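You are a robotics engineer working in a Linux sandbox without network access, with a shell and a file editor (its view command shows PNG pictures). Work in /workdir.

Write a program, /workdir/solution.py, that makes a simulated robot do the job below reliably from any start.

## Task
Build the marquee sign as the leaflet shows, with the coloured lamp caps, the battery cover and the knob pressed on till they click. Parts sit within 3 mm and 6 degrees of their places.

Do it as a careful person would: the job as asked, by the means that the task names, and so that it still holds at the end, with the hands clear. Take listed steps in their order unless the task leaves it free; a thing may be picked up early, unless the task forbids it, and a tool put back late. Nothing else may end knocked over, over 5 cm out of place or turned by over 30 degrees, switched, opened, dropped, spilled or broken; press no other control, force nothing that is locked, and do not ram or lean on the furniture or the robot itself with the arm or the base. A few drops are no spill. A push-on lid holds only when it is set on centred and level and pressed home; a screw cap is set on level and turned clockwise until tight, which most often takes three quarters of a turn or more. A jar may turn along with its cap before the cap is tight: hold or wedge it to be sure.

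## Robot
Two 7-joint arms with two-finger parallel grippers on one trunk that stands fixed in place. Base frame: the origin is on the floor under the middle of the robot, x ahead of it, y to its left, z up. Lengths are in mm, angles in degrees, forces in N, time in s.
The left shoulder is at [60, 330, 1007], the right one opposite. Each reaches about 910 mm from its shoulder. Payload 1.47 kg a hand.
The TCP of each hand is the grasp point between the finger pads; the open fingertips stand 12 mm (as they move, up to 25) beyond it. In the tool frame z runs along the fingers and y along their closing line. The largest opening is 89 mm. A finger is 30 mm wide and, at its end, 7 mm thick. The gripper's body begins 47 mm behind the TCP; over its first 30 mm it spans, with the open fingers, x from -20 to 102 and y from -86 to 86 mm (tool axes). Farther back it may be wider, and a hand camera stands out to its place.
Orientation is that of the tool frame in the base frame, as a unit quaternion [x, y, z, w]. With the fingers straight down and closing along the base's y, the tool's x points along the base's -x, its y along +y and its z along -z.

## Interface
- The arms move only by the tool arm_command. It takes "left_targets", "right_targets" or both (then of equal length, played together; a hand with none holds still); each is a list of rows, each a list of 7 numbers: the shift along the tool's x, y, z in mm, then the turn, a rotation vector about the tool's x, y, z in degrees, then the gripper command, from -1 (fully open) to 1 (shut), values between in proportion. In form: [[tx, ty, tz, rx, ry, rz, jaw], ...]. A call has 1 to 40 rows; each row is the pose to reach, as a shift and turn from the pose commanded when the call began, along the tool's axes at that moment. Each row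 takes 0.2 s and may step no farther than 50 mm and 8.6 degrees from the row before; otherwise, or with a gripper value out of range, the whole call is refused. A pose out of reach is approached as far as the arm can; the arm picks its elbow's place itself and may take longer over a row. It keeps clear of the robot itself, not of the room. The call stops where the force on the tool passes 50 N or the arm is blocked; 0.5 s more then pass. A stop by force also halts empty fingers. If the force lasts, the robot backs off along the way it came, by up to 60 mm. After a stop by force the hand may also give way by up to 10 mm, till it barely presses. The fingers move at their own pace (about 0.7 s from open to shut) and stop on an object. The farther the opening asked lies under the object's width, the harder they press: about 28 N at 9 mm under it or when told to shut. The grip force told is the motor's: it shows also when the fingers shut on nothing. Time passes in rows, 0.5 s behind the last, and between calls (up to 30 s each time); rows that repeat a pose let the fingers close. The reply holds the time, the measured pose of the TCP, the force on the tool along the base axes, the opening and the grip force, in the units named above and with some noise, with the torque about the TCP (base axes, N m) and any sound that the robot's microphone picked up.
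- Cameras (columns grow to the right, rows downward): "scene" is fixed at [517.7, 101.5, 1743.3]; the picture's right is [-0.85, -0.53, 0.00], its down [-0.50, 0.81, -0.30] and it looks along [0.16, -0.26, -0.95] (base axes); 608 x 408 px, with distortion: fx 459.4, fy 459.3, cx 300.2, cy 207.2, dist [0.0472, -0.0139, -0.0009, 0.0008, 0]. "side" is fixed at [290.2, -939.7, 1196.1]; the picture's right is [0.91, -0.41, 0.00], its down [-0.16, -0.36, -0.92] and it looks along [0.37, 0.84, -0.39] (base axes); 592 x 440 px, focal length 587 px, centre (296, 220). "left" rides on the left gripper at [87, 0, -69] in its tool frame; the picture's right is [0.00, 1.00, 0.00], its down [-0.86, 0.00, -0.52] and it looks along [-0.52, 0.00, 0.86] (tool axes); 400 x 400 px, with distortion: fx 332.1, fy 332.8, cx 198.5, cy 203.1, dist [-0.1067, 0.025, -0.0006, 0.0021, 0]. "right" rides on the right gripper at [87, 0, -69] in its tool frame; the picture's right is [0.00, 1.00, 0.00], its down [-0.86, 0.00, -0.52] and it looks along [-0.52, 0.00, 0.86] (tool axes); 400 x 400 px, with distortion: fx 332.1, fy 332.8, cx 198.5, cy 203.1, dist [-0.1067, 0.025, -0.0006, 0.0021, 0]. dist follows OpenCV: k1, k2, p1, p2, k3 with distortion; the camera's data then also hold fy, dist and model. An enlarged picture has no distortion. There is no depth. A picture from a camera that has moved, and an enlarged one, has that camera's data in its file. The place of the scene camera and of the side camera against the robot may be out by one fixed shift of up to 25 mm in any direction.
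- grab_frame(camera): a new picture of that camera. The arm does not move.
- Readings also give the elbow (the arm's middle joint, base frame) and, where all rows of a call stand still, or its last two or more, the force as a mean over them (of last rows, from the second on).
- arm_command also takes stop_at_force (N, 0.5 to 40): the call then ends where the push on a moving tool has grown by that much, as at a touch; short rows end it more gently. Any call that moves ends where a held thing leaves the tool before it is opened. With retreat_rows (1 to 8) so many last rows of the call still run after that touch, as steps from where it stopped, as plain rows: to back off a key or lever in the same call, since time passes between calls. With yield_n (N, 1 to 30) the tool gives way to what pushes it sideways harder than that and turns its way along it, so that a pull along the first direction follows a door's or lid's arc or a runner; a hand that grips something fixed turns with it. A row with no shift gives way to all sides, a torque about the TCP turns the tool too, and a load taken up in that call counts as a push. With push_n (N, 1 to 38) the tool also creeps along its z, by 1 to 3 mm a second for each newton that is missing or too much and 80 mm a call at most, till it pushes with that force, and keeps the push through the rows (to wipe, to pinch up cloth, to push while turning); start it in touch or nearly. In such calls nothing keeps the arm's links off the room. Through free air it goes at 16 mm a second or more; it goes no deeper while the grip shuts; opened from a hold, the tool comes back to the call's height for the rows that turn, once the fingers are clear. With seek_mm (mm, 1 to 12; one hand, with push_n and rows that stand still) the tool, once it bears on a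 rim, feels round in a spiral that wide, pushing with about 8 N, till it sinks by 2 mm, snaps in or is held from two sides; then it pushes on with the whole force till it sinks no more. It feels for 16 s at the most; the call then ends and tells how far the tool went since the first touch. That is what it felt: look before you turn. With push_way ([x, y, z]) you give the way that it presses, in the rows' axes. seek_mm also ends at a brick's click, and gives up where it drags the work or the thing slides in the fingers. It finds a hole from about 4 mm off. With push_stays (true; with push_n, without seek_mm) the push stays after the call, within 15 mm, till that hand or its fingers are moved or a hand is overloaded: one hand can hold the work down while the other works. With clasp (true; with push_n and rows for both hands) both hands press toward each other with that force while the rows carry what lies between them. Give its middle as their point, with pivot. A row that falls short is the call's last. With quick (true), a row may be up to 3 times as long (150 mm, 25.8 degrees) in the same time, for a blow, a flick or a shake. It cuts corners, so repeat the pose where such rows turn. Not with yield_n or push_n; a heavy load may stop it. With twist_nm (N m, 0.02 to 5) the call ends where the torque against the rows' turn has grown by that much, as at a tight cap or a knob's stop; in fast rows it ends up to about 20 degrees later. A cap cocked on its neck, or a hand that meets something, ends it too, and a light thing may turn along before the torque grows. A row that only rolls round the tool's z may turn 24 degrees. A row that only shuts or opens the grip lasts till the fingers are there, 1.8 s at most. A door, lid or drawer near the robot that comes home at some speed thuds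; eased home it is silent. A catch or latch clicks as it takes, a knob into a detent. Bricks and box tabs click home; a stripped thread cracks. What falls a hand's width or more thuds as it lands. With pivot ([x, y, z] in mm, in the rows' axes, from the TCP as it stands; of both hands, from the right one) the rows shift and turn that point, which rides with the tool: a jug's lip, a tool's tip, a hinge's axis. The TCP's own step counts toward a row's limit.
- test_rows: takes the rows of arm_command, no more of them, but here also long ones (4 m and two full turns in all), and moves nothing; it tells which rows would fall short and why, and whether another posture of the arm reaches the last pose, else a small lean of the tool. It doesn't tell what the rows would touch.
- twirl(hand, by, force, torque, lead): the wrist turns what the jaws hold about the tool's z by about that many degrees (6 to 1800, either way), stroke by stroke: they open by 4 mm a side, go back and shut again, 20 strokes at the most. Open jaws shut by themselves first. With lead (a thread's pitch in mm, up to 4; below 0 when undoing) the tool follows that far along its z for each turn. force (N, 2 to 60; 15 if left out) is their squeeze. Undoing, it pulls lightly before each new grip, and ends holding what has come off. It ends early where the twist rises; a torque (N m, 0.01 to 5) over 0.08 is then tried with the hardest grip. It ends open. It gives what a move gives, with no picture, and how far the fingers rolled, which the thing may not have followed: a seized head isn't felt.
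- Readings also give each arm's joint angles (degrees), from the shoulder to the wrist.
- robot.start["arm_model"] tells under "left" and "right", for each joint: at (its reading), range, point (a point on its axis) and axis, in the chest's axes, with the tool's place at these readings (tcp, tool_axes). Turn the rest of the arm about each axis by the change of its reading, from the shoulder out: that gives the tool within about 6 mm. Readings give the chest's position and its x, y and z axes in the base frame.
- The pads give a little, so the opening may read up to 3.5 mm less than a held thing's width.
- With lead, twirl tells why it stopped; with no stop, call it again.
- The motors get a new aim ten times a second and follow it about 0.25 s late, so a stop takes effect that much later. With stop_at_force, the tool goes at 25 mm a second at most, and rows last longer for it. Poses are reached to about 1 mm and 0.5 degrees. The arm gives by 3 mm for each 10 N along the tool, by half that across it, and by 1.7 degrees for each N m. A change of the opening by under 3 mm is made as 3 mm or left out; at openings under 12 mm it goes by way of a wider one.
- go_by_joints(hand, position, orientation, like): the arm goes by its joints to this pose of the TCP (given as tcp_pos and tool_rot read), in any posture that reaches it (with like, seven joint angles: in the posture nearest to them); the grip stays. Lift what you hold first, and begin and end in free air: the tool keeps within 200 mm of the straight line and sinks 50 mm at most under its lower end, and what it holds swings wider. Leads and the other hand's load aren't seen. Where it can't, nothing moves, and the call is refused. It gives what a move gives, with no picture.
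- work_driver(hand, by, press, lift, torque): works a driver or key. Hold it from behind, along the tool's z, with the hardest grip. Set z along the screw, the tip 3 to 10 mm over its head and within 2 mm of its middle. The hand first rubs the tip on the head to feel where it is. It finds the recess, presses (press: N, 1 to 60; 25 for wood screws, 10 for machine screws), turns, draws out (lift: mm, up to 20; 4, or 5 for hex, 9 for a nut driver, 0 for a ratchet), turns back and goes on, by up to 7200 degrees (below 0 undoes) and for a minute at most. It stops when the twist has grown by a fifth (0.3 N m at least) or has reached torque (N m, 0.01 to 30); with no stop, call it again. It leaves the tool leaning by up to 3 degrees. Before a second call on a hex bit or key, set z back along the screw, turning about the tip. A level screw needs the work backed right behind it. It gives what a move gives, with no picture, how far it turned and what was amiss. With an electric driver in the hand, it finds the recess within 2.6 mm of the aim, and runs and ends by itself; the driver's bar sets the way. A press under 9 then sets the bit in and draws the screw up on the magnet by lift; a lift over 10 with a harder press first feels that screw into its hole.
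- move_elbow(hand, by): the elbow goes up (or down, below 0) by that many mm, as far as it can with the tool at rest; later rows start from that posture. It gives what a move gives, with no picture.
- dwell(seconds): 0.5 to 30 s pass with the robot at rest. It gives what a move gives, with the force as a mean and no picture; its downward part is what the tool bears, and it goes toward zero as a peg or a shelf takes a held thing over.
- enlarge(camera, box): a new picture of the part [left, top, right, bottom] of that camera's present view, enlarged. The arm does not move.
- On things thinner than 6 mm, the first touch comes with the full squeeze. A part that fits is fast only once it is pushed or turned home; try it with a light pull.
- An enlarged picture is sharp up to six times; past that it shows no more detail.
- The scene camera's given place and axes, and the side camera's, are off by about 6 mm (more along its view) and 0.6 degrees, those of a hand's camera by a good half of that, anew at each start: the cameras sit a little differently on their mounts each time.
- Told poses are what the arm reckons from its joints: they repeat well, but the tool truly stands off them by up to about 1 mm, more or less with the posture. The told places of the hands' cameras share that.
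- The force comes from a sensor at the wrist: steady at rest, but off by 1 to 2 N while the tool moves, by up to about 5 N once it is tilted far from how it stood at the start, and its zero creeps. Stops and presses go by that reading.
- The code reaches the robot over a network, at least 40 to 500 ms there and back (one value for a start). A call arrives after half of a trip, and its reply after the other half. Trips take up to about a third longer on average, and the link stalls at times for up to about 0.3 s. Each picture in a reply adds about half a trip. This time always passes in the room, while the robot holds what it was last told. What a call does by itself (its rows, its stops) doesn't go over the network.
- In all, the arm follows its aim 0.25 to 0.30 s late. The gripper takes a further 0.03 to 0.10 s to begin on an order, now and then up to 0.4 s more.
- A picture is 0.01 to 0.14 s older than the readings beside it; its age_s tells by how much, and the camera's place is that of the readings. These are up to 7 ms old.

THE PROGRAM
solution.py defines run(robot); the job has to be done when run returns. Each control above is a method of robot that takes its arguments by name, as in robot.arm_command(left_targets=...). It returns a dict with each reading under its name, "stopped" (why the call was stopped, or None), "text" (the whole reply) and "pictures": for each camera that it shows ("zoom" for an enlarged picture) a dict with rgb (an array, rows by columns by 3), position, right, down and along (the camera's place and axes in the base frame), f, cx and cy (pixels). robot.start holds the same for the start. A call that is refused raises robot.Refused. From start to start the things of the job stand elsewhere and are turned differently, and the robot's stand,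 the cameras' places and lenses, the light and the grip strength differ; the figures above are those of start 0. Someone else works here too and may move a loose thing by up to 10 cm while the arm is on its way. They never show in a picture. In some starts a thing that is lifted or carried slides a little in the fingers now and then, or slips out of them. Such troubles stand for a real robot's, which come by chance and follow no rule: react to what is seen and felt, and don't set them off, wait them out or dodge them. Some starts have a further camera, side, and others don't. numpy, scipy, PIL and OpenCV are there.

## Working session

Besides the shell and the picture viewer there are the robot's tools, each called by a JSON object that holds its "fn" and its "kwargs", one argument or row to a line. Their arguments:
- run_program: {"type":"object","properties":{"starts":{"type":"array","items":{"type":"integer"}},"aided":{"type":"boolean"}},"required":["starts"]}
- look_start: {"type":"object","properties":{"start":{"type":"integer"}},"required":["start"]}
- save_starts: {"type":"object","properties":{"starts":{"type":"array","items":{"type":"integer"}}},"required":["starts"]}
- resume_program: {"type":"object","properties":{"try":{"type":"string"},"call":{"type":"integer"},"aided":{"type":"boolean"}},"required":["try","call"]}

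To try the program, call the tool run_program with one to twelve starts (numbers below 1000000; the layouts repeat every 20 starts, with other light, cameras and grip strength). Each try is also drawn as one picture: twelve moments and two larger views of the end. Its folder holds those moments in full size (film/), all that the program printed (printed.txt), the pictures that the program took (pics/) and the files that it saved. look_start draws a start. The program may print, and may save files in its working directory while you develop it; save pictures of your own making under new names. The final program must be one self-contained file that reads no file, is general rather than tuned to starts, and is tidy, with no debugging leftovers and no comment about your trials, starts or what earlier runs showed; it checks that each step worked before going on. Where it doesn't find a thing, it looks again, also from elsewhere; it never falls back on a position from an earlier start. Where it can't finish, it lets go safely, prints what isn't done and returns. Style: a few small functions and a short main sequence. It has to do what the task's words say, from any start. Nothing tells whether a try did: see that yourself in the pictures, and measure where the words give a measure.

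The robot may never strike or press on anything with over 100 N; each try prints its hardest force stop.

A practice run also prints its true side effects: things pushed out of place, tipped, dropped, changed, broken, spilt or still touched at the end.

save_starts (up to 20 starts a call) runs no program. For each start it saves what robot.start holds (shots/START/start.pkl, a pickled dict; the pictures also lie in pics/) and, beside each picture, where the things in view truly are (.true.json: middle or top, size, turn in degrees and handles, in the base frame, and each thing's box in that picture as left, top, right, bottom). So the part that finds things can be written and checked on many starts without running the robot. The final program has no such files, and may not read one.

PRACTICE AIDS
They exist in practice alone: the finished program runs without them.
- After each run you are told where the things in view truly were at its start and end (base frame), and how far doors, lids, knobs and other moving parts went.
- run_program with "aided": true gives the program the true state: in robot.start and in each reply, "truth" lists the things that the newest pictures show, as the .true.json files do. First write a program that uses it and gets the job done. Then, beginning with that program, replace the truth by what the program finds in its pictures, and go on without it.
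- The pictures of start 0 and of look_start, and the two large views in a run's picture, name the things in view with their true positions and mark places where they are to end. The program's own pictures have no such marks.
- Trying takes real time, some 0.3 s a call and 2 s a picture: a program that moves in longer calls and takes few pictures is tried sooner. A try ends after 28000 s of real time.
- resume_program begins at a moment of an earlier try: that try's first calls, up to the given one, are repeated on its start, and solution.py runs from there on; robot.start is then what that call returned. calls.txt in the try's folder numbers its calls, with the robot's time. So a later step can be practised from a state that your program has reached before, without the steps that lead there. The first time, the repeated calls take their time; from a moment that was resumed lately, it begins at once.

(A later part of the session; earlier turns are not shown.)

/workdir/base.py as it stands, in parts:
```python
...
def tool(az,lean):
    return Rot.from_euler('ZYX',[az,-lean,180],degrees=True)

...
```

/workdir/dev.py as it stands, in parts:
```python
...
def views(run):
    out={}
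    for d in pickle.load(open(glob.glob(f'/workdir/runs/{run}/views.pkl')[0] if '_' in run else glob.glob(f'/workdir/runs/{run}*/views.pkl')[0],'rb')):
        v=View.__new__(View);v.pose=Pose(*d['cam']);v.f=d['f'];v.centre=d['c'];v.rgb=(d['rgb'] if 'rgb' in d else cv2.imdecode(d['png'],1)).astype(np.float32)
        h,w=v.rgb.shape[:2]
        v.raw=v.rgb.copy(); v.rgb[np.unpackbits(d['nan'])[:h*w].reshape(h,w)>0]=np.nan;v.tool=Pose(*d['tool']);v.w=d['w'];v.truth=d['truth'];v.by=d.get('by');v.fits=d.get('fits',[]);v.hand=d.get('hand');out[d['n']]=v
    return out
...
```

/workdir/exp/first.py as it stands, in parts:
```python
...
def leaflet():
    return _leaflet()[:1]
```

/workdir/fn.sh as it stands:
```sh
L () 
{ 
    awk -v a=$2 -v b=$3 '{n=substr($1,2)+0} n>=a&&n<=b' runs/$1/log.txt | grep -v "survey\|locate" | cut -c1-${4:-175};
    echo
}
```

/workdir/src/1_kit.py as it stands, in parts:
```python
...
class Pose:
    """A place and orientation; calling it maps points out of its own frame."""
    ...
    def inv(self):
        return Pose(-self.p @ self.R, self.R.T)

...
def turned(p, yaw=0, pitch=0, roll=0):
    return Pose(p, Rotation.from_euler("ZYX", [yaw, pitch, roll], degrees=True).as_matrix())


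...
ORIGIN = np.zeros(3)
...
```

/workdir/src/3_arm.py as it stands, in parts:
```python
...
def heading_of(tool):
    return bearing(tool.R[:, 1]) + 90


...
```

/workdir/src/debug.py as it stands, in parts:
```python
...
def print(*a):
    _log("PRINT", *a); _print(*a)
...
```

View /workdir/v/a.jpg

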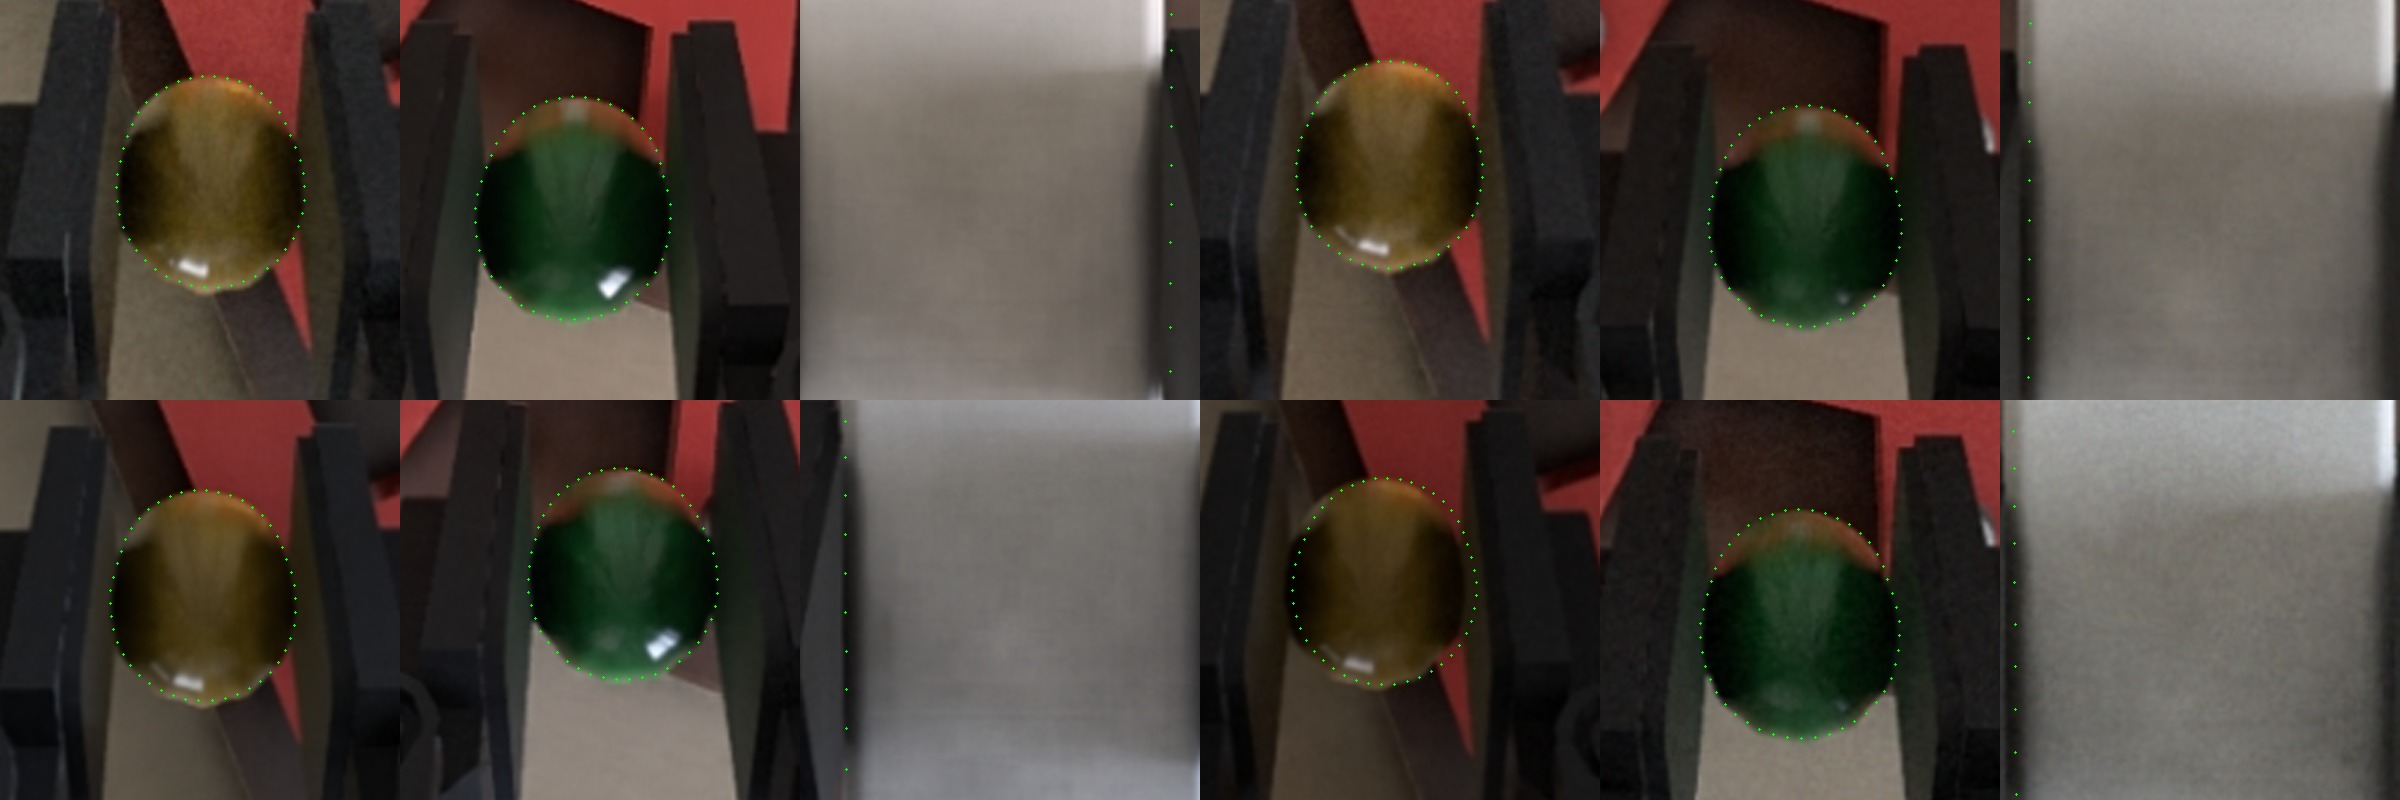

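```bash
cd /workdir; cat > t11.py <<'EOF'
from dev import *
import re
P=leaflet()
for r in sorted(glob.glob(f'runs/{sys.argv[1]}_*')):
    i=0;T=[];out=[];V=views(r[5:])
    for l in open(r+'/log.txt'):
        if 'fit align' in l: T=[];n=int(l[1:].split()[0])
        if 'touch set_down' in l:
            a=re.findall(r'\[([^\]]*)\]',l); T.append((np.array(eval(a[1])),np.array(eval(a[2]))))
        if ' DONE ' in l:
            if len(T)>2:
                v=V[n]; h=v.tool.inv()*Pose(*v.fits[0][1:3]); b=Pose(*v.fits[1][1:3]); ax=turned(ORIGIN,heading_of(v.tool)).R
                plan=b(P[i].seat)-v.tool.R@h.p if P[i].kind.small else (b*Pose(P[i].seat)*h.inv()).p
                out.append(f"{P[i].name[-7:]} n{len(T)} first{((T[0][0]-plan)@ax)[:2].round(1)} last{((T[-1][0]-plan)@ax)[:2].round(1)} F{((T[-1][1]-T[0][1])@ax)[:2].round(1)}")
            i+=1
    print(r[9:],'\n   '.join(['']+out))
EOF
python3 t11.py 015; . fn.sh; L 015_start13 100 160 150 | grep -v "righted\|FOUND"
```

```text
start11 
start12 
   ry pack n4 first[ 0.2 -0.1] last[ 0.1 -0.9] F[ 1.  -1.6]
   y cover n4 first[ 0.2 -0. ] last[ 0.  -0.8] F[ 1.  -1.5]
start13 
   etter A n4 first[ 0.8 -0.4] last[1.4 1.3] F[4.2 0.2]
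   etter B n4 first[ 0.4 -0.8] last[0.3 0.4] F[0.4 1.4]
   w cap 1 n3 first[0.8 0.4] last[0.5 0.4] F[0.  1.1]
   w cap 4 n3 first[0.5 0. ] last[0.7 0. ] F[-0.3 -0.4]
   ry pack n3 first[0.3 0.1] last[-0.  -0.2] F[-0.3 -0.5]
   y cover n4 first[ 0.1 -0.3] last[ 0.8 -0.9] F[ 0.7 -2.4]
start14 
   y cover n3 first[ 0.1 -0. ] last[-0.1 -0.5] F[ 0.2 -1.4]
start15 
start16 
   n cap 1 n3 first[-0.3  0.1] last[-0.3  0.1] F[-0.6  0.6]
   ry pack n3 first[ 0.7 -0.3] last[0.2 0.5] F[-0.5 -0.2]
   y cover n3 first[ 0.2 -0.1] last[ 0.5 -0.5] F[ 0.7 -1.9]
   knob n4 first[0.3 0.2] last[ 0.  -0.1] F[-0.3  0.1]
start7 
   etter B n5 first[ 0.8 -0.1] last[0.3 0.8] F[-1.1  1.6]
start8 
   etter B n4 first[0.  0.1] last[0.5 0.9] F[-0.3  1.5]
[101 208s]    fit pick letter A [624.3, 116.3, 745.9] yaw -89.3 tilt 3.8 ag 0.60 ev 25 d [-0.3, 1.0, 0.0] [('letter a', 627.0, 120.0, 752.0, -89.0, 0)
[105 215s]    picked 24.2
[107 219s]    fit align letter A [728.2, -127.5, 817.1] yaw -90.0 tilt 0.4 ag 0.90 ev 72 d [3.8, -0.0, -0.2] [('letter a', 729.0, -124.0, 826.0, -90.0
[107 219s]    fit align board [760.8, -183.4, 763.6] yaw -90.1 tilt 0.0 ag 0.86 ev 69 d [0.4, 0.3, 0.0] 
[111 226s]    touch set_down [697.9, -97.8, 811.4] above aim 20.2 [0.2, 0.0, 1.3] 24.2
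[114 232s]    touch set_down [697.7, -97.8, 811.4] above aim 20.2 [1.0, -0.3, 1.9] 24.2
[117 238s]    touch set_down [697.8, -97.1, 811.4] above aim 20.2 [0.9, -0.5, 1.9] 24.2
[120 244s]    touch set_down [698.9, -96.3, 802.7] above aim 11.5 [4.3, -0.9, -1.0] 24.2
[121 246s]    released [698.9, -96.4, 802.4] h -15 l 31 [36.0, 54.0, -2.0, 76.0, -23.0, 23.0, 39.0]
[125 254s]    touch feel [757.8, -114.2, 808.6] above aim 15.1 [0.3, -0.1, 1.5] 0.0
[125 254s]    feel 0.1
[125 254s] DONE letter A
[130 261s]    plan seatings ('left', '[758.9, 148.7, 777.0] h 0 l 31')
[133 268s]    fit pick letter B [793.6, 115.9, 743.6] yaw -89.8 tilt 0.0 ag 0.96 ev 128 d [0.3, 0.4, 0.0] [('letter b', 795.0, 119.0, 752.0, -90.0, 0)
[137 275s]    picked 24.2
[139 277s]    fit align letter B [727.0, -31.2, 815.4] yaw -89.8 tilt 0.2 ag 0.90 ev 84 d [2.2, 0.2, 0.4] [('letter b', 728.0, -28.0, 824.0, -90.0, 0)
[139 277s]    fit align board [760.9, -184.3, 763.6] yaw -90.1 tilt 0.0 ag 0.90 ev 17 d [0.0, -0.9, 0.0] 
[142 283s]    touch set_down [725.3, 0.3, 813.1] above aim 20.9 [0.5, -0.6, 1.2] 24.2
[145 289s]    touch set_down [725.0, 0.4, 812.9] above aim 20.7 [0.2, -0.4, 1.5] 24.2
[148 295s]    touch set_down [725.3, 1.6, 805.4] above aim 13.2 [2.1, -0.7, -0.7] 24.2
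[151 302s]    touch set_down [725.2, 1.5, 797.2] above aim 5.0 [0.9, 0.8, -0.7] 24.2
[152 304s]    released [724.9, 0.4, 797.1] h -0 l 31 [35.0, 50.0, -10.0, 83.0, -21.0, 22.0, 48.0]
[156 311s]    touch feel [760.8, -32.4, 808.5] above aim 15.0 [-0.1, -0.5, 1.3] 0.0
[156 311s]    feel 0.0
[156 311s] DONE letter B
```

```bash
cd /workdir && ls && cat mk.sh && wc -l src/*.py && cat src/1_kit.py src/2*.py
```

```text
base.py
col.py
dev.py
e.py
ev.py
exp
fn.sh
g1.pkl
g1.py
g2.py
g3.py
geo0.py
kin.py
mk.sh
pics
runs
shape_fit.py
shots
solution.py
src
src_v1
start0
sub.py
sv.py
t1.py
t10.py
t11.py
t2.py
t3.py
t4.py
t5.py
t6.py
t7.py
t8.py
t9.py
tile.py
v
wig.py
#!/bin/bash
# ./mk.sh [final | exp/file.py]
cd /workdir; cat src/[0-9]*.py > solution.py
if [ "$1" != final ]; then cat src/debug.py $1 >> solution.py; fi
python3 -c "import solution"
  288 src/1_kit.py
  193 src/2_see.py
  170 src/3_arm.py
  207 src/4_find.py
   88 src/5_plan.py
  194 src/6_job.py
   81 src/debug.py
 1221 total
"""Builds the BAR marquee sign: letters, lamp caps, battery, battery cover and knob.

Everything is found with the hand cameras, by fitting the known outlines of the parts to the
pictures. The hands lean outward, which adds reach and points their cameras straight down.
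Lengths are in mm, angles in degrees, forces in N.
"""
from dataclasses import dataclass
from itertools import combinations, product

import cv2
import numpy as np
from scipy.ndimage import gaussian_filter1d, maximum_filter, minimum_filter1d
from scipy.optimize import least_squares
from scipy.spatial import cKDTree
from scipy.spatial.transform import Rotation

UP = np.array([0.0, 0.0, 1.0])


class Trouble(Exception):
    """A step did not work."""


# ---------------------------------------------------------------- geometry

class Pose:
    """A place and orientation; calling it maps points out of its own frame."""

    def __init__(self, p=(0, 0, 0), R=np.eye(3)):
        self.p, self.R = np.array(p, float), R

    def __call__(self, points):
        return np.asarray(points) @ self.R.T + self.p

    def __mul__(self, other):
        return Pose(self(other.p), self.R @ other.R)

    def __add__(self, shift):
        return Pose(self.p + shift, self.R)

    def inv(self):
        return Pose(-self.p @ self.R, self.R.T)

    def moved(self, step):
        """This pose after a shift and a turn, given as six numbers in its own axes."""
        return self * Pose(step[:3], Rotation.from_rotvec(step[3:6], degrees=True).as_matrix())

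    def step_to(self, other):
        turn = Rotation.from_matrix(self.R.T @ other.R).as_rotvec(degrees=True)
        return np.r_[(other.p - self.p) @ self.R, turn]

    def at_height(self, z):
        return self + (z - self.p[2]) * UP


def turned(p, yaw=0, pitch=0, roll=0):
    return Pose(p, Rotation.from_euler("ZYX", [yaw, pitch, roll], degrees=True).as_matrix())


def bearing(vector):
    return np.degrees(np.arctan2(vector[1], vector[0]))


def towards(angle):
    return np.array([np.cos(np.radians(angle)), np.sin(np.radians(angle)), 0.0])


def wrap(angle, period=360):
    return (angle + period / 2) % period - period / 2


def unit(vectors):
    return vectors / np.linalg.norm(vectors, axis=-1, keepdims=True)


def apart(a, b):
    """The distance in plan view."""
    return np.linalg.norm(np.subtract(a, b)[..., :2], axis=-1)


def tilt(pose):
    return np.degrees(np.arccos(np.clip(pose.R[2, 2], -1, 1)))


def crossing(lines):
    """The point nearest to the lines, each given by two points."""
    across = [np.eye(3) - np.outer(unit(b - a), unit(b - a)) for a, b in lines]
    return np.linalg.solve(sum(across), sum(m @ a for m, (a, _) in zip(across, lines)))


def arc(x, y, radius, first, last, count=24):
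    return [(x, y) + radius * towards(a)[:2] for a in np.linspace(first, last, count)]


def ring(radius):
    return radius * np.array([towards(a) for a in range(0, 360, 15)])


def disc(radius):
    return ring(radius)[:, :2]


def oblong(width, length):
    return np.array([(-1, -1), (1, -1), (1, 1), (-1, 1)]) * (width / 2, length / 2)


class Shape:
    """An upright solid: outlines with the material to their left, and a profile of (outward offset, height)."""

    def __init__(self, outlines, profile, colour, spacing=3):
        self.outlines, self.colour = [np.array(outline, float) for outline in outlines], colour
        corners = np.vstack(self.outlines)
        sides = np.vstack([np.roll(outline, -1, 0) for outline in self.outlines]) - corners
        counts = np.ceil(np.linalg.norm(sides, axis=1) / spacing).astype(int)
        points = np.vstack([corner + np.outer((np.arange(n) + 0.5) / n, side)
                            for corner, side, n in zip(corners, sides, counts)])
        self.tangents = np.repeat(unit(np.c_[sides, 0 * counts]), counts, 0)
        self.outward = np.cross(self.tangents, UP)
        self.skin = np.stack([np.c_[points, np.full(len(points), z)] + offset * self.outward for offset, z in profile])
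        self.height, self.radius = profile[-1][1], np.linalg.norm(corners, axis=1).max()
        self.middle = (profile[0][1] + self.height) / 2 * UP
        self.points = self.skin.reshape(-1, 3)
        self.top = np.vstack([self.skin[-1] - k * min(4, self.radius / 9) * self.outward for k in (1, 2, 3)])

    def shows(self, eye):
        return True

    def rim(self, eye):
        """Points on the silhouette for that eye, and the silhouette's outward normals."""
        rays = self.skin - eye
        outermost = np.argmax((rays * self.outward).sum(2) / abs(rays[..., 2]), 0)
        rim = self.skin[outermost, np.arange(len(outermost))]
        return rim, unit(np.cross(self.tangents, eye - rim))

    def inside(self):
        """Points at which its colour shows."""
        return self.top


class Lump(Shape):
    """A convex solid, which may be seen from any side."""

    def showing(self, eye):
        return self.points

    def rim(self, eye):
        points = self.showing(eye)
        rays = Rotation.align_vectors([UP], [self.middle - eye])[0].apply(points - eye)
        flat = rays[:, :2] / rays[:, 2:]
        hull = cv2.convexHull(flat.astype(np.float32) * 1000, returnPoints=False)[:, 0]
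        hull = np.r_[hull, hull[0]]
        way = np.r_[0, np.cumsum(np.linalg.norm(np.diff(flat[hull], axis=0), axis=1))]
        share, side = np.modf(np.interp((np.arange(48) + 0.5) / 48 * way[-1], way, np.arange(len(way))))
        first, second = points[hull[side.astype(int)]], points[hull[side.astype(int) + 1]]
        rim = first + share[:, None] * (second - first)
        return rim, unit(np.cross(second - first, rim - eye))

    def inside(self):
        return self.middle + ring(6.5)


class Face(Lump):
    """The face that a solid turns to the eye, if that is across one of the given axes."""

    def __init__(self, outlines, profile, colour, axes):
        super().__init__(outlines, profile, colour)
        self.axes = axes

    def shows(self, eye):
        return "xyz"[np.argmax(abs(eye - self.middle))] in self.axes

    def showing(self, eye):
        way = eye - self.middle
        nearness = self.points @ (np.sign(way) * (abs(way) == abs(way).max()))
        return self.points[nearness > nearness.max() - 2.5]


class Hole(Shape):
    """The mouth of a hole in a part's foot."""

    def shows(self, eye):
        return unit(eye)[2] < -0.2


# ---------------------------------------------------------------- the kit

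# Per colour: what makes it stand out from mat and board, given r, g, b freed of shading and the
# brightness v; and its range of hue.
COLOURS = {
    "red": (lambda r, g, b, v: r - 1.1 * g, (-20, 16)),
    "orange": (lambda r, g, b, v: 0.8 * r - b, (16, 38)),
    "banded": (lambda r, g, b, v: abs(b - r + 22), (16, 38)),
    "brass": (lambda r, g, b, v: 0.86 * g - b, (28, 56)),
    "yellow": (lambda r, g, b, v: 0.86 * g - b, (34, 66)),
    "green": (lambda r, g, b, v: 1.1 * g - 0.7 * r - 0.4 * b, (95, 170)),
    "blue": (lambda r, g, b, v: b - 0.86 * g, (200, 250)),
    "black": (lambda r, g, b, v: b - r, None),
    "white": (lambda r, g, b, v: np.minimum(b, r + 12) * (v + 20) / 300, None),
    "dark": (lambda r, g, b, v: -v, None),
}

ORIGIN = np.zeros(3)
BOARD = Shape([oblong(424, 176)], [(0, -20), (0, -1.5), (-1.5, 0)], "dark", 7)
POSTS = {"B": [(-185.4, 53.1), (-185.4, 0), (-123.8, 27.9), (-185.4, -53.1), (-119.8, -27.9)],
         "A": [(-48.2, 50), (-48.2, -24.1), (-83.5, -53.1), (-12.9, -53.1)],
         "R": [(24.8, 53.1), (88.3, 27.8), (24.8, -53.1), (87.9, -53.1)]}
HOLDER_AT, SHAFT_AT = np.array([163, 32, 0]), np.array([163, -50, 0])

POST_PROFILE = [(0, 0), (0, 15.4), (-2, 22.8), (-3.5, 25)]
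POST = Shape([disc(6.35)], POST_PROFILE, "white")
POST_TIP = Shape([disc(6.35)], POST_PROFILE[1:], "white")
SHAFT = Shape([disc(9.1)], [(0, 2.5), (-6, 2.6), (-6.5, 14)], "white")
CLIP = np.array([(16.8, 12), (16.8, 27.9), (-16.8, 27.9), (-16.8, 12),
                 (-13.8, 12), (-13.8, 24.9), (13.8, 24.9), (13.8, 12)])
HOLDER = Shape([CLIP, -CLIP], [(0, 0), (0, 10)], "black", 4)

LETTERS = {
    "B": [[(-45.4, 67.6), (-45.4, -67.6)] + arc(4.8, -27.7, 39.9, -90, 48) + arc(0.8, 27.7, 39.9, -38, 90),
          [(-21.1, 12.1), (-21.1, 43.3)] + arc(0.8, 27.7, 15.6, 90, -90, 12),
          [(-21.1, -43.3), (-21.1, -12.1)] + arc(4.8, -27.7, 15.6, 90, -90, 12)],
    "A": [[(-51.7, -67.6), (-27.2, -67.6), (-18.7, -36.3), (18.7, -36.3), (27.2, -67.6), (51.7, -67.6),
           (15.9, 67.6), (-15.9, 67.6)], [(-11.8, -11.8), (0, 33), (11.8, -11.8)]],
    "R": [[(-48.1, 67.6), (-48.1, -67.6), (-23.9, -67.6), (-23.9, -12.1), (-7.9, -12.1), (22, -67.6),
           (48.6, -67.6), (17.5, -8.7)] + arc(0, 27.7, 39.9, -62, 90),
          [(-23.9, 12.1), (-23.9, 43.3)] + arc(0, 27.7, 15.6, 90, -90, 12)],
}
DOME = [(0, 0)] + [(11.7 * (np.cos(a) - 1), 13 + 11 * np.sin(a)) for a in np.radians(range(0, 90, 14))]


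@dataclass(eq=False)
class Kind:
    shape: Shape
    marks: list
    width: float         # between the fingers
    entry: float         # how far above its seat it first meets the board's fittings
    symmetry: int        # the turn after which it fits its seat again
    clicks: bool = False
    grips: tuple = ()    # of a letter: (x, y, height, heading) of the strokes that leave room for the fingers
    pad: tuple = (0, 0)  # where to press on its top

    @property
    def model(self):
        return [(shape, ORIGIN) for shape in [self.shape, *self.marks]]

    @property
    def small(self):
        return isinstance(self.shape, Lump)


@dataclass(eq=False)
class Part:
    name: str
    kind: Kind
    seat: np.ndarray     # its foot when home, in the frame of the board's top
    home: bool = False


def letter(name, x, pad, *grips):
    shape = Shape(LETTERS[name], [(0, 0), (0, 16)], "red", 4.6)
    return Part("letter " + name, Kind(shape, [], 24.3, 25, 360, grips=grips, pad=pad), np.array([x, 0, 0]))


def push_on(outline, profile, colour, faces, hole, entry, symmetry=10):
    marks = [Face([outline], profile, colour, faces), Hole([hole], [(0, 0)], "dark", 4)]
    return Kind(Lump([outline], profile, colour), marks, np.ptp(outline[:, 0]), entry, symmetry, clicks=True)


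def caps(colour, name):
    kind = push_on(disc(11.8), DOME, colour, "", disc(4.8), 8.5)
    return [Part(f"{colour} cap {k}", kind, np.array([x, y, 16.5])) for k, (x, y) in enumerate(POSTS[name], 1)]


def leaflet():
    """The parts in the order of the leaflet's steps."""
    battery = Kind(Lump([oblong(26.4, 48)], [(-1.4, 0), (0, 1.7), (0, 15.5), (-1.4, 17.2)], "banded"),
                   [Face([oblong(25.6, 15.4)], [(0, 0), (0, 17.2)], "orange", "xz")], 26.4, 10, 180)
    cover = push_on(oblong(41.4, 63.6), [(0, 0), (0, 23.8), (-1.7, 25.5)], "white", "xyz", oblong(36, 58), 18, 180)
    knob = push_on(disc(14), [(0, 0), (0, 16.4), (-2, 18.4)], "brass", "z", disc(3.4), 10)
    return [letter("R", 60.7, (-5, 0), (-36, -30, 3.5, 90), (-36, 27.7, 5.5, 90), (22, -40, 3.5, 118),
                   (-8, 55.4, 5.5, 0)),
            letter("A", -48.2, (-21, -4), (35.8, -54, 3.5, 104.8), (-35.8, -54, 3.5, 75.2)),
            letter("B", -152.2, (0, 0), (-33.3, -27.7, 5.5, 90), (-33.3, 27.7, 5.5, 90), (-5, -55.4, 5.5, 0)),
            *caps("yellow", "B"), *caps("green", "A"), *caps("blue", "R"),
            Part("battery pack", battery, HOLDER_AT),
            Part("battery cover", cover, HOLDER_AT),
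            Part("knob", knob, SHAFT_AT + 4 * UP)]


# ---------------------------------------------------------------- seeing

# How far a fit may change x, y, z and the turns about them.
CREEP = np.array([0.5, 0.5, 0, 0, 0, 0.03])
FLAT = np.array([10, 10, 0, 0, 0, 5.0])
LEVEL = np.array([10, 10, 10, 0, 0, 5.0])
FREE = np.array([10, 10, 10, 10, 10, 10.0])


class View:
    """A picture without distortion, with its camera's pose. Hidden pixels hold NaN."""

    def __init__(self, picture, pose):
        self.pose, self.f = pose, picture["f"]
        self.centre = np.array([picture["cx"], picture["cy"]]) - 0.5
        self.rgb = np.array(picture["rgb"], np.float32)
        if "dist" in picture:
            ideal = np.array([[self.f, 0, self.centre[0]], [0, self.f, self.centre[1]], [0, 0, 1]])
            lens = ideal + np.diag([0, picture["fy"] - self.f, 0])
            self.rgb = cv2.undistort(self.rgb, lens, np.array(picture["dist"]), None, ideal)

    def pixels(self, points):
        local = self.pose.inv()(points)
        return (self.centre + self.f * local[..., :2] / np.maximum(local[..., 2:], 10)).astype(np.float32)

    def on_level(self, pixels, z):
        rays = np.c_[(pixels - self.centre) / self.f, np.ones(len(pixels))] @ self.pose.R.T
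        return self.pose.p + rays * (z - self.pose.p[2]) / rays[:, 2:]

    def colours(self, grid):
        return cv2.remap(self.rgb, self.pixels(grid), None, cv2.INTER_LINEAR, borderValue=(np.nan,) * 3)

    def grain(self, point):
        """The size of a pixel at that point."""
        return max(self.pose.inv()(point)[2], 80) / self.f

    def hide(self, points):
        mask = np.zeros(self.rgb.shape[:2], np.uint8)
        cv2.fillConvexPoly(mask, cv2.convexHull(np.round(self.pixels(points)).astype(np.int32)), 1)
        self.rgb[cv2.dilate(mask, np.ones((5, 5))) > 0] = np.nan


def tone(rgb, colour):
    """How strongly the colour shows in each pixel."""
    brightness = rgb.mean(2)
    return COLOURS[colour][0](*(100 * rgb.transpose(2, 0, 1) / (brightness + 20)), brightness)


def trace(view, shape, pose, reach):
    """Seeks the edge across the visible silhouette; gives rows of point, normal and offset (NaN: no edge)."""
    eye = pose.inv()(view.pose.p)
    if not shape.shows(eye):
        return np.zeros((0, 7))
    rim, normals = shape.rim(eye)
    rim, normals, pitch = pose(rim), normals @ pose.R.T, view.grain(pose(shape.middle)) / 2
    across = np.arange(-int(reach / pitch) - 4, int(reach / pitch) + 5) * pitch
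    rgb = view.colours(rim[:, None] + across[:, None] * normals[:, None])
    fall, change = (-gaussian_filter1d(values, 1.5, axis=1, order=1, mode="nearest", truncate=2.5)
                    for values in (tone(rgb, shape.colour), rgb))
    visible = np.isfinite(fall[:, abs(across) < 2.5 * pitch]).all(1)
    edge = np.nan_to_num(np.sqrt(np.maximum(fall, 0) * np.linalg.norm(change, axis=2)))
    best = across[edge.argmax(1)]
    weight = np.maximum(edge - 0.6 * edge.max(1)[:, None], 1e-9) * (abs(across - best[:, None]) < 4.5 * pitch)
    offsets = np.where((edge.max(1) > 1.5) & (abs(best) <= reach + pitch), weight @ across / weight.sum(1), np.nan)
    return np.c_[rim, normals, offsets][visible]


def solve(slopes, offsets, scatter):
    """Least squares that pay little heed to outliers and keep each unknown to about 1."""
    x, weights = None, np.ones(len(offsets))
    for scale in np.geomspace(4, 1, 8) * scatter:
        x = np.linalg.solve(slopes.T * weights @ slopes + 0.5 * np.eye(slopes.shape[1]), slopes.T * weights @ offsets)
        weights = 1 / (1 + ((offsets - slopes @ x) / scale) ** 2) ** 2
    return x


@dataclass(eq=False)
class Fit:
    pose: Pose
    agreement: float     # the share of the visible silhouette that lies on an edge
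    evidence: int        # points of the silhouette for it, less those against


def fit(views, model, pose, freedom=FLAT, axes=np.eye(3), reach=5):
    """Fits the pose of a model, which is a list of (shape, position), to the views."""
    grain = views[0].grain(pose.p)
    for span in (reach, reach, reach * 0.7, 2.5, 2):
        edges = np.vstack([trace(view, shape, pose * Pose(at), span) for view in views for shape, at in model])
        points, normals, offsets = np.split(edges[np.isfinite(edges[:, 6])], [3, 6], axis=1)
        pivot = Pose(points.mean(0) if len(points) else pose.p, axes)
        slopes = np.c_[normals @ axes, np.radians(np.cross(points - pivot.p, normals)) @ axes] * freedom
        slopes = np.c_[slopes, np.full(len(points), 0.2)]  # blur and gloss shift all edges in or out
        x = solve(slopes, offsets[:, 0], span / 4 + grain / 2)
        pose = pivot.moved(x[:6] * freedom) * pivot.inv() * pose
    x[6] = np.clip(0.2 * x[6], -0.3 - grain, 0.3 + grain) / 0.2
    agreeing = np.sum(abs(offsets[:, 0] - slopes @ x) < 0.55 + 0.6 * grain)
    return Fit(pose, agreeing / max(len(edges), 20), 2 * agreeing - len(edges))


def peaks(score, window, count):
    """The indices of the highest local maxima above zero."""
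    places = np.argwhere((score == maximum_filter(score, window, mode="wrap")) & (score > 0))
    return places[np.argsort(-score[tuple(places.T)])[:count]]


def stencil(shape, yaw, cell):
    """A filter for the mean inside the turned outline, less the mean just around it."""
    half = int(shape.radius / cell) + 5
    inside = np.zeros((2 * half + 1,) * 2, np.float32)
    turn = turned(ORIGIN, yaw).R[:2, :2]
    cv2.fillPoly(inside, [np.round(outline @ turn.T / cell + half).astype(np.int32) for outline in shape.outlines], 1)
    around = cv2.dilate(inside, np.ones((7, 7))) - inside
    return inside / inside.sum() - around / around.sum()


def has_colour(view, shape, pose):
    """Tells whether the shape's colour shows there, and more so than around it."""
    inner, outer = (view.colours(pose(points)[None])
                    for points in (shape.inside(), shape.middle + ring(shape.radius + 8)))
    if max(np.isnan(inner).mean(), np.isnan(outer).mean() / 2) > 0.4:
        return False
    rgb = np.nanmedian(inner, 1, keepdims=True)
    hue, saturation, _ = cv2.cvtColor(rgb, cv2.COLOR_RGB2HSV)[0, 0]
    hues = COLOURS[shape.colour][1]
    return (tone(rgb, shape.colour).item() > np.nanpercentile(tone(outer, shape.colour), 70) + 7
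            and (saturation > 0.33 and (hue - hues[0]) % 360 < hues[1] - hues[0] if hues else saturation < 0.25))


def spot(view, kind, level):
    """Rough poses, upright on that level, of what looks like things of this kind."""
    cell, shape = 1.5, kind.shape
    frame = view.on_level((oblong(1, 1) + 0.5) * view.rgb.shape[1::-1], level + shape.middle[2])
    grid = np.stack(np.meshgrid(*map(np.arange, frame.min(0), frame.max(0) + 1, [cell] * 3)), 3)[:, :, 0]
    image = tone(view.colours(grid), shape.colour)
    image = np.fmax(image, np.nanpercentile(image, 70)).astype(np.float32)
    yaws = range(0, kind.symmetry, 5)
    scores = np.array([cv2.filter2D(image, -1, stencil(shape, yaw, cell)) for yaw in yaws])
    window = (9, int(shape.radius) | 1, int(shape.radius) | 1)
    poses = [turned(grid[row, column], yaws[k]).at_height(level) for k, row, column in peaks(scores - 7, window, 25)]
    return [pose for pose in poses if has_colour(view, shape, pose)]


def postures(shape, pose):
    """The upright pose, and the ways in which the shape may have tumbled there."""
    angles = (45, 90, 135) if isinstance(shape, Lump) else (12,)
    turns = [ORIGIN] + [angle * towards(way) for angle, way in product(angles, range(0, 360, 45))]
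    turns += [180 * towards(90)] * isinstance(shape, Lump)
    return [pose.moved(np.r_[shape.middle, turn]) * Pose(-shape.middle) for turn in turns]


def locate(views, kind, near):
    """Fits a thing of that kind near the point, whichever way up, to views from two sides."""
    middle, guesses = kind.shape.middle, []
    for level in near[2] + np.array([0] if kind.small else [0, 15, 30]):
        for pair in product(*(spot(view, kind, level)[:3] for view in views)):
            point = crossing([(view.pose.p, pose(middle)) for view, pose in zip(views, pair)])
            if apart(point, near) < kind.shape.radius + 20 and -10 < point[2] - near[2] < 80:
                guesses.append(Pose(point - middle, pair[0].R))
    if not guesses:
        return Fit(Pose(near), 0, 0)
    fits = {guess: fit(views, kind.model, guess, FREE, reach=8) for guess in guesses}
    guess = max(fits, key=lambda guess: fits[guess].evidence)
    starts = postures(kind.shape, guess if kind.small else fits[guess].pose)
    return max((fit(views, kind.model, pose, FREE) for pose in starts),
               key=lambda found: found.evidence + 6 * (tilt(found.pose) < 8))


def match_pegs(view, pegs):
    """The pose that best lays the pattern of pegs on the picture's bright spots, at any distance."""
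    bright = np.nan_to_num(view.rgb[..., 1:].max(2), nan=np.nanmedian(view.rgb))
    contrast = cv2.GaussianBlur(bright, (0, 0), 3) / (cv2.medianBlur(bright.astype(np.uint8), 41) + 20.0)
    spots = peaks(contrast - 1.1, 15, 40)[:, ::-1]
    if len(spots) < 6:
        return None
    level = view.pose.p[2] - 350
    flat = view.on_level(spots, level)[:, :2]
    tree, seen, pattern = cKDTree(flat), flat @ (1, 1j), pegs[:, :2] @ (1, 1j)
    layouts = np.vstack([(seen[:, None, None] + (seen - seen[:, None])[..., None] * (pattern - a) / (b - a))
                         .reshape(-1, len(pegs)) for a, b in combinations(pattern, 2) if 100 < abs(b - a) < 160])
    factors = (layouts[:, 1] - layouts[:, 0]) / (pattern[1] - pattern[0])
    gaps, nearest = tree.query(np.stack([layouts.real, layouts.imag], 2))
    closeness = np.maximum(1 - (gaps / (9 * abs(factors[:, None]) + 1e-9)) ** 2, 0)
    best = np.argmax(closeness.sum(1) * (abs(factors) > 0.55) * (abs(factors) < 2.2))
    hit = closeness[best] > 0
    if hit.sum() < 5:
        return None
    start = [*flat[nearest[best]].mean(0), level, np.angle(factors[best], deg=True)]
    rays = view.on_level(spots[nearest[best, hit]], view.pose.p[2] - 1) - view.pose.p
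    x = least_squares(lambda v: np.cross(turned(v[:3], v[3])(pegs[hit]) - view.pose.p, rays).ravel(), start,
                      loss="soft_l1").x
    return turned(x[:3], x[3])
```

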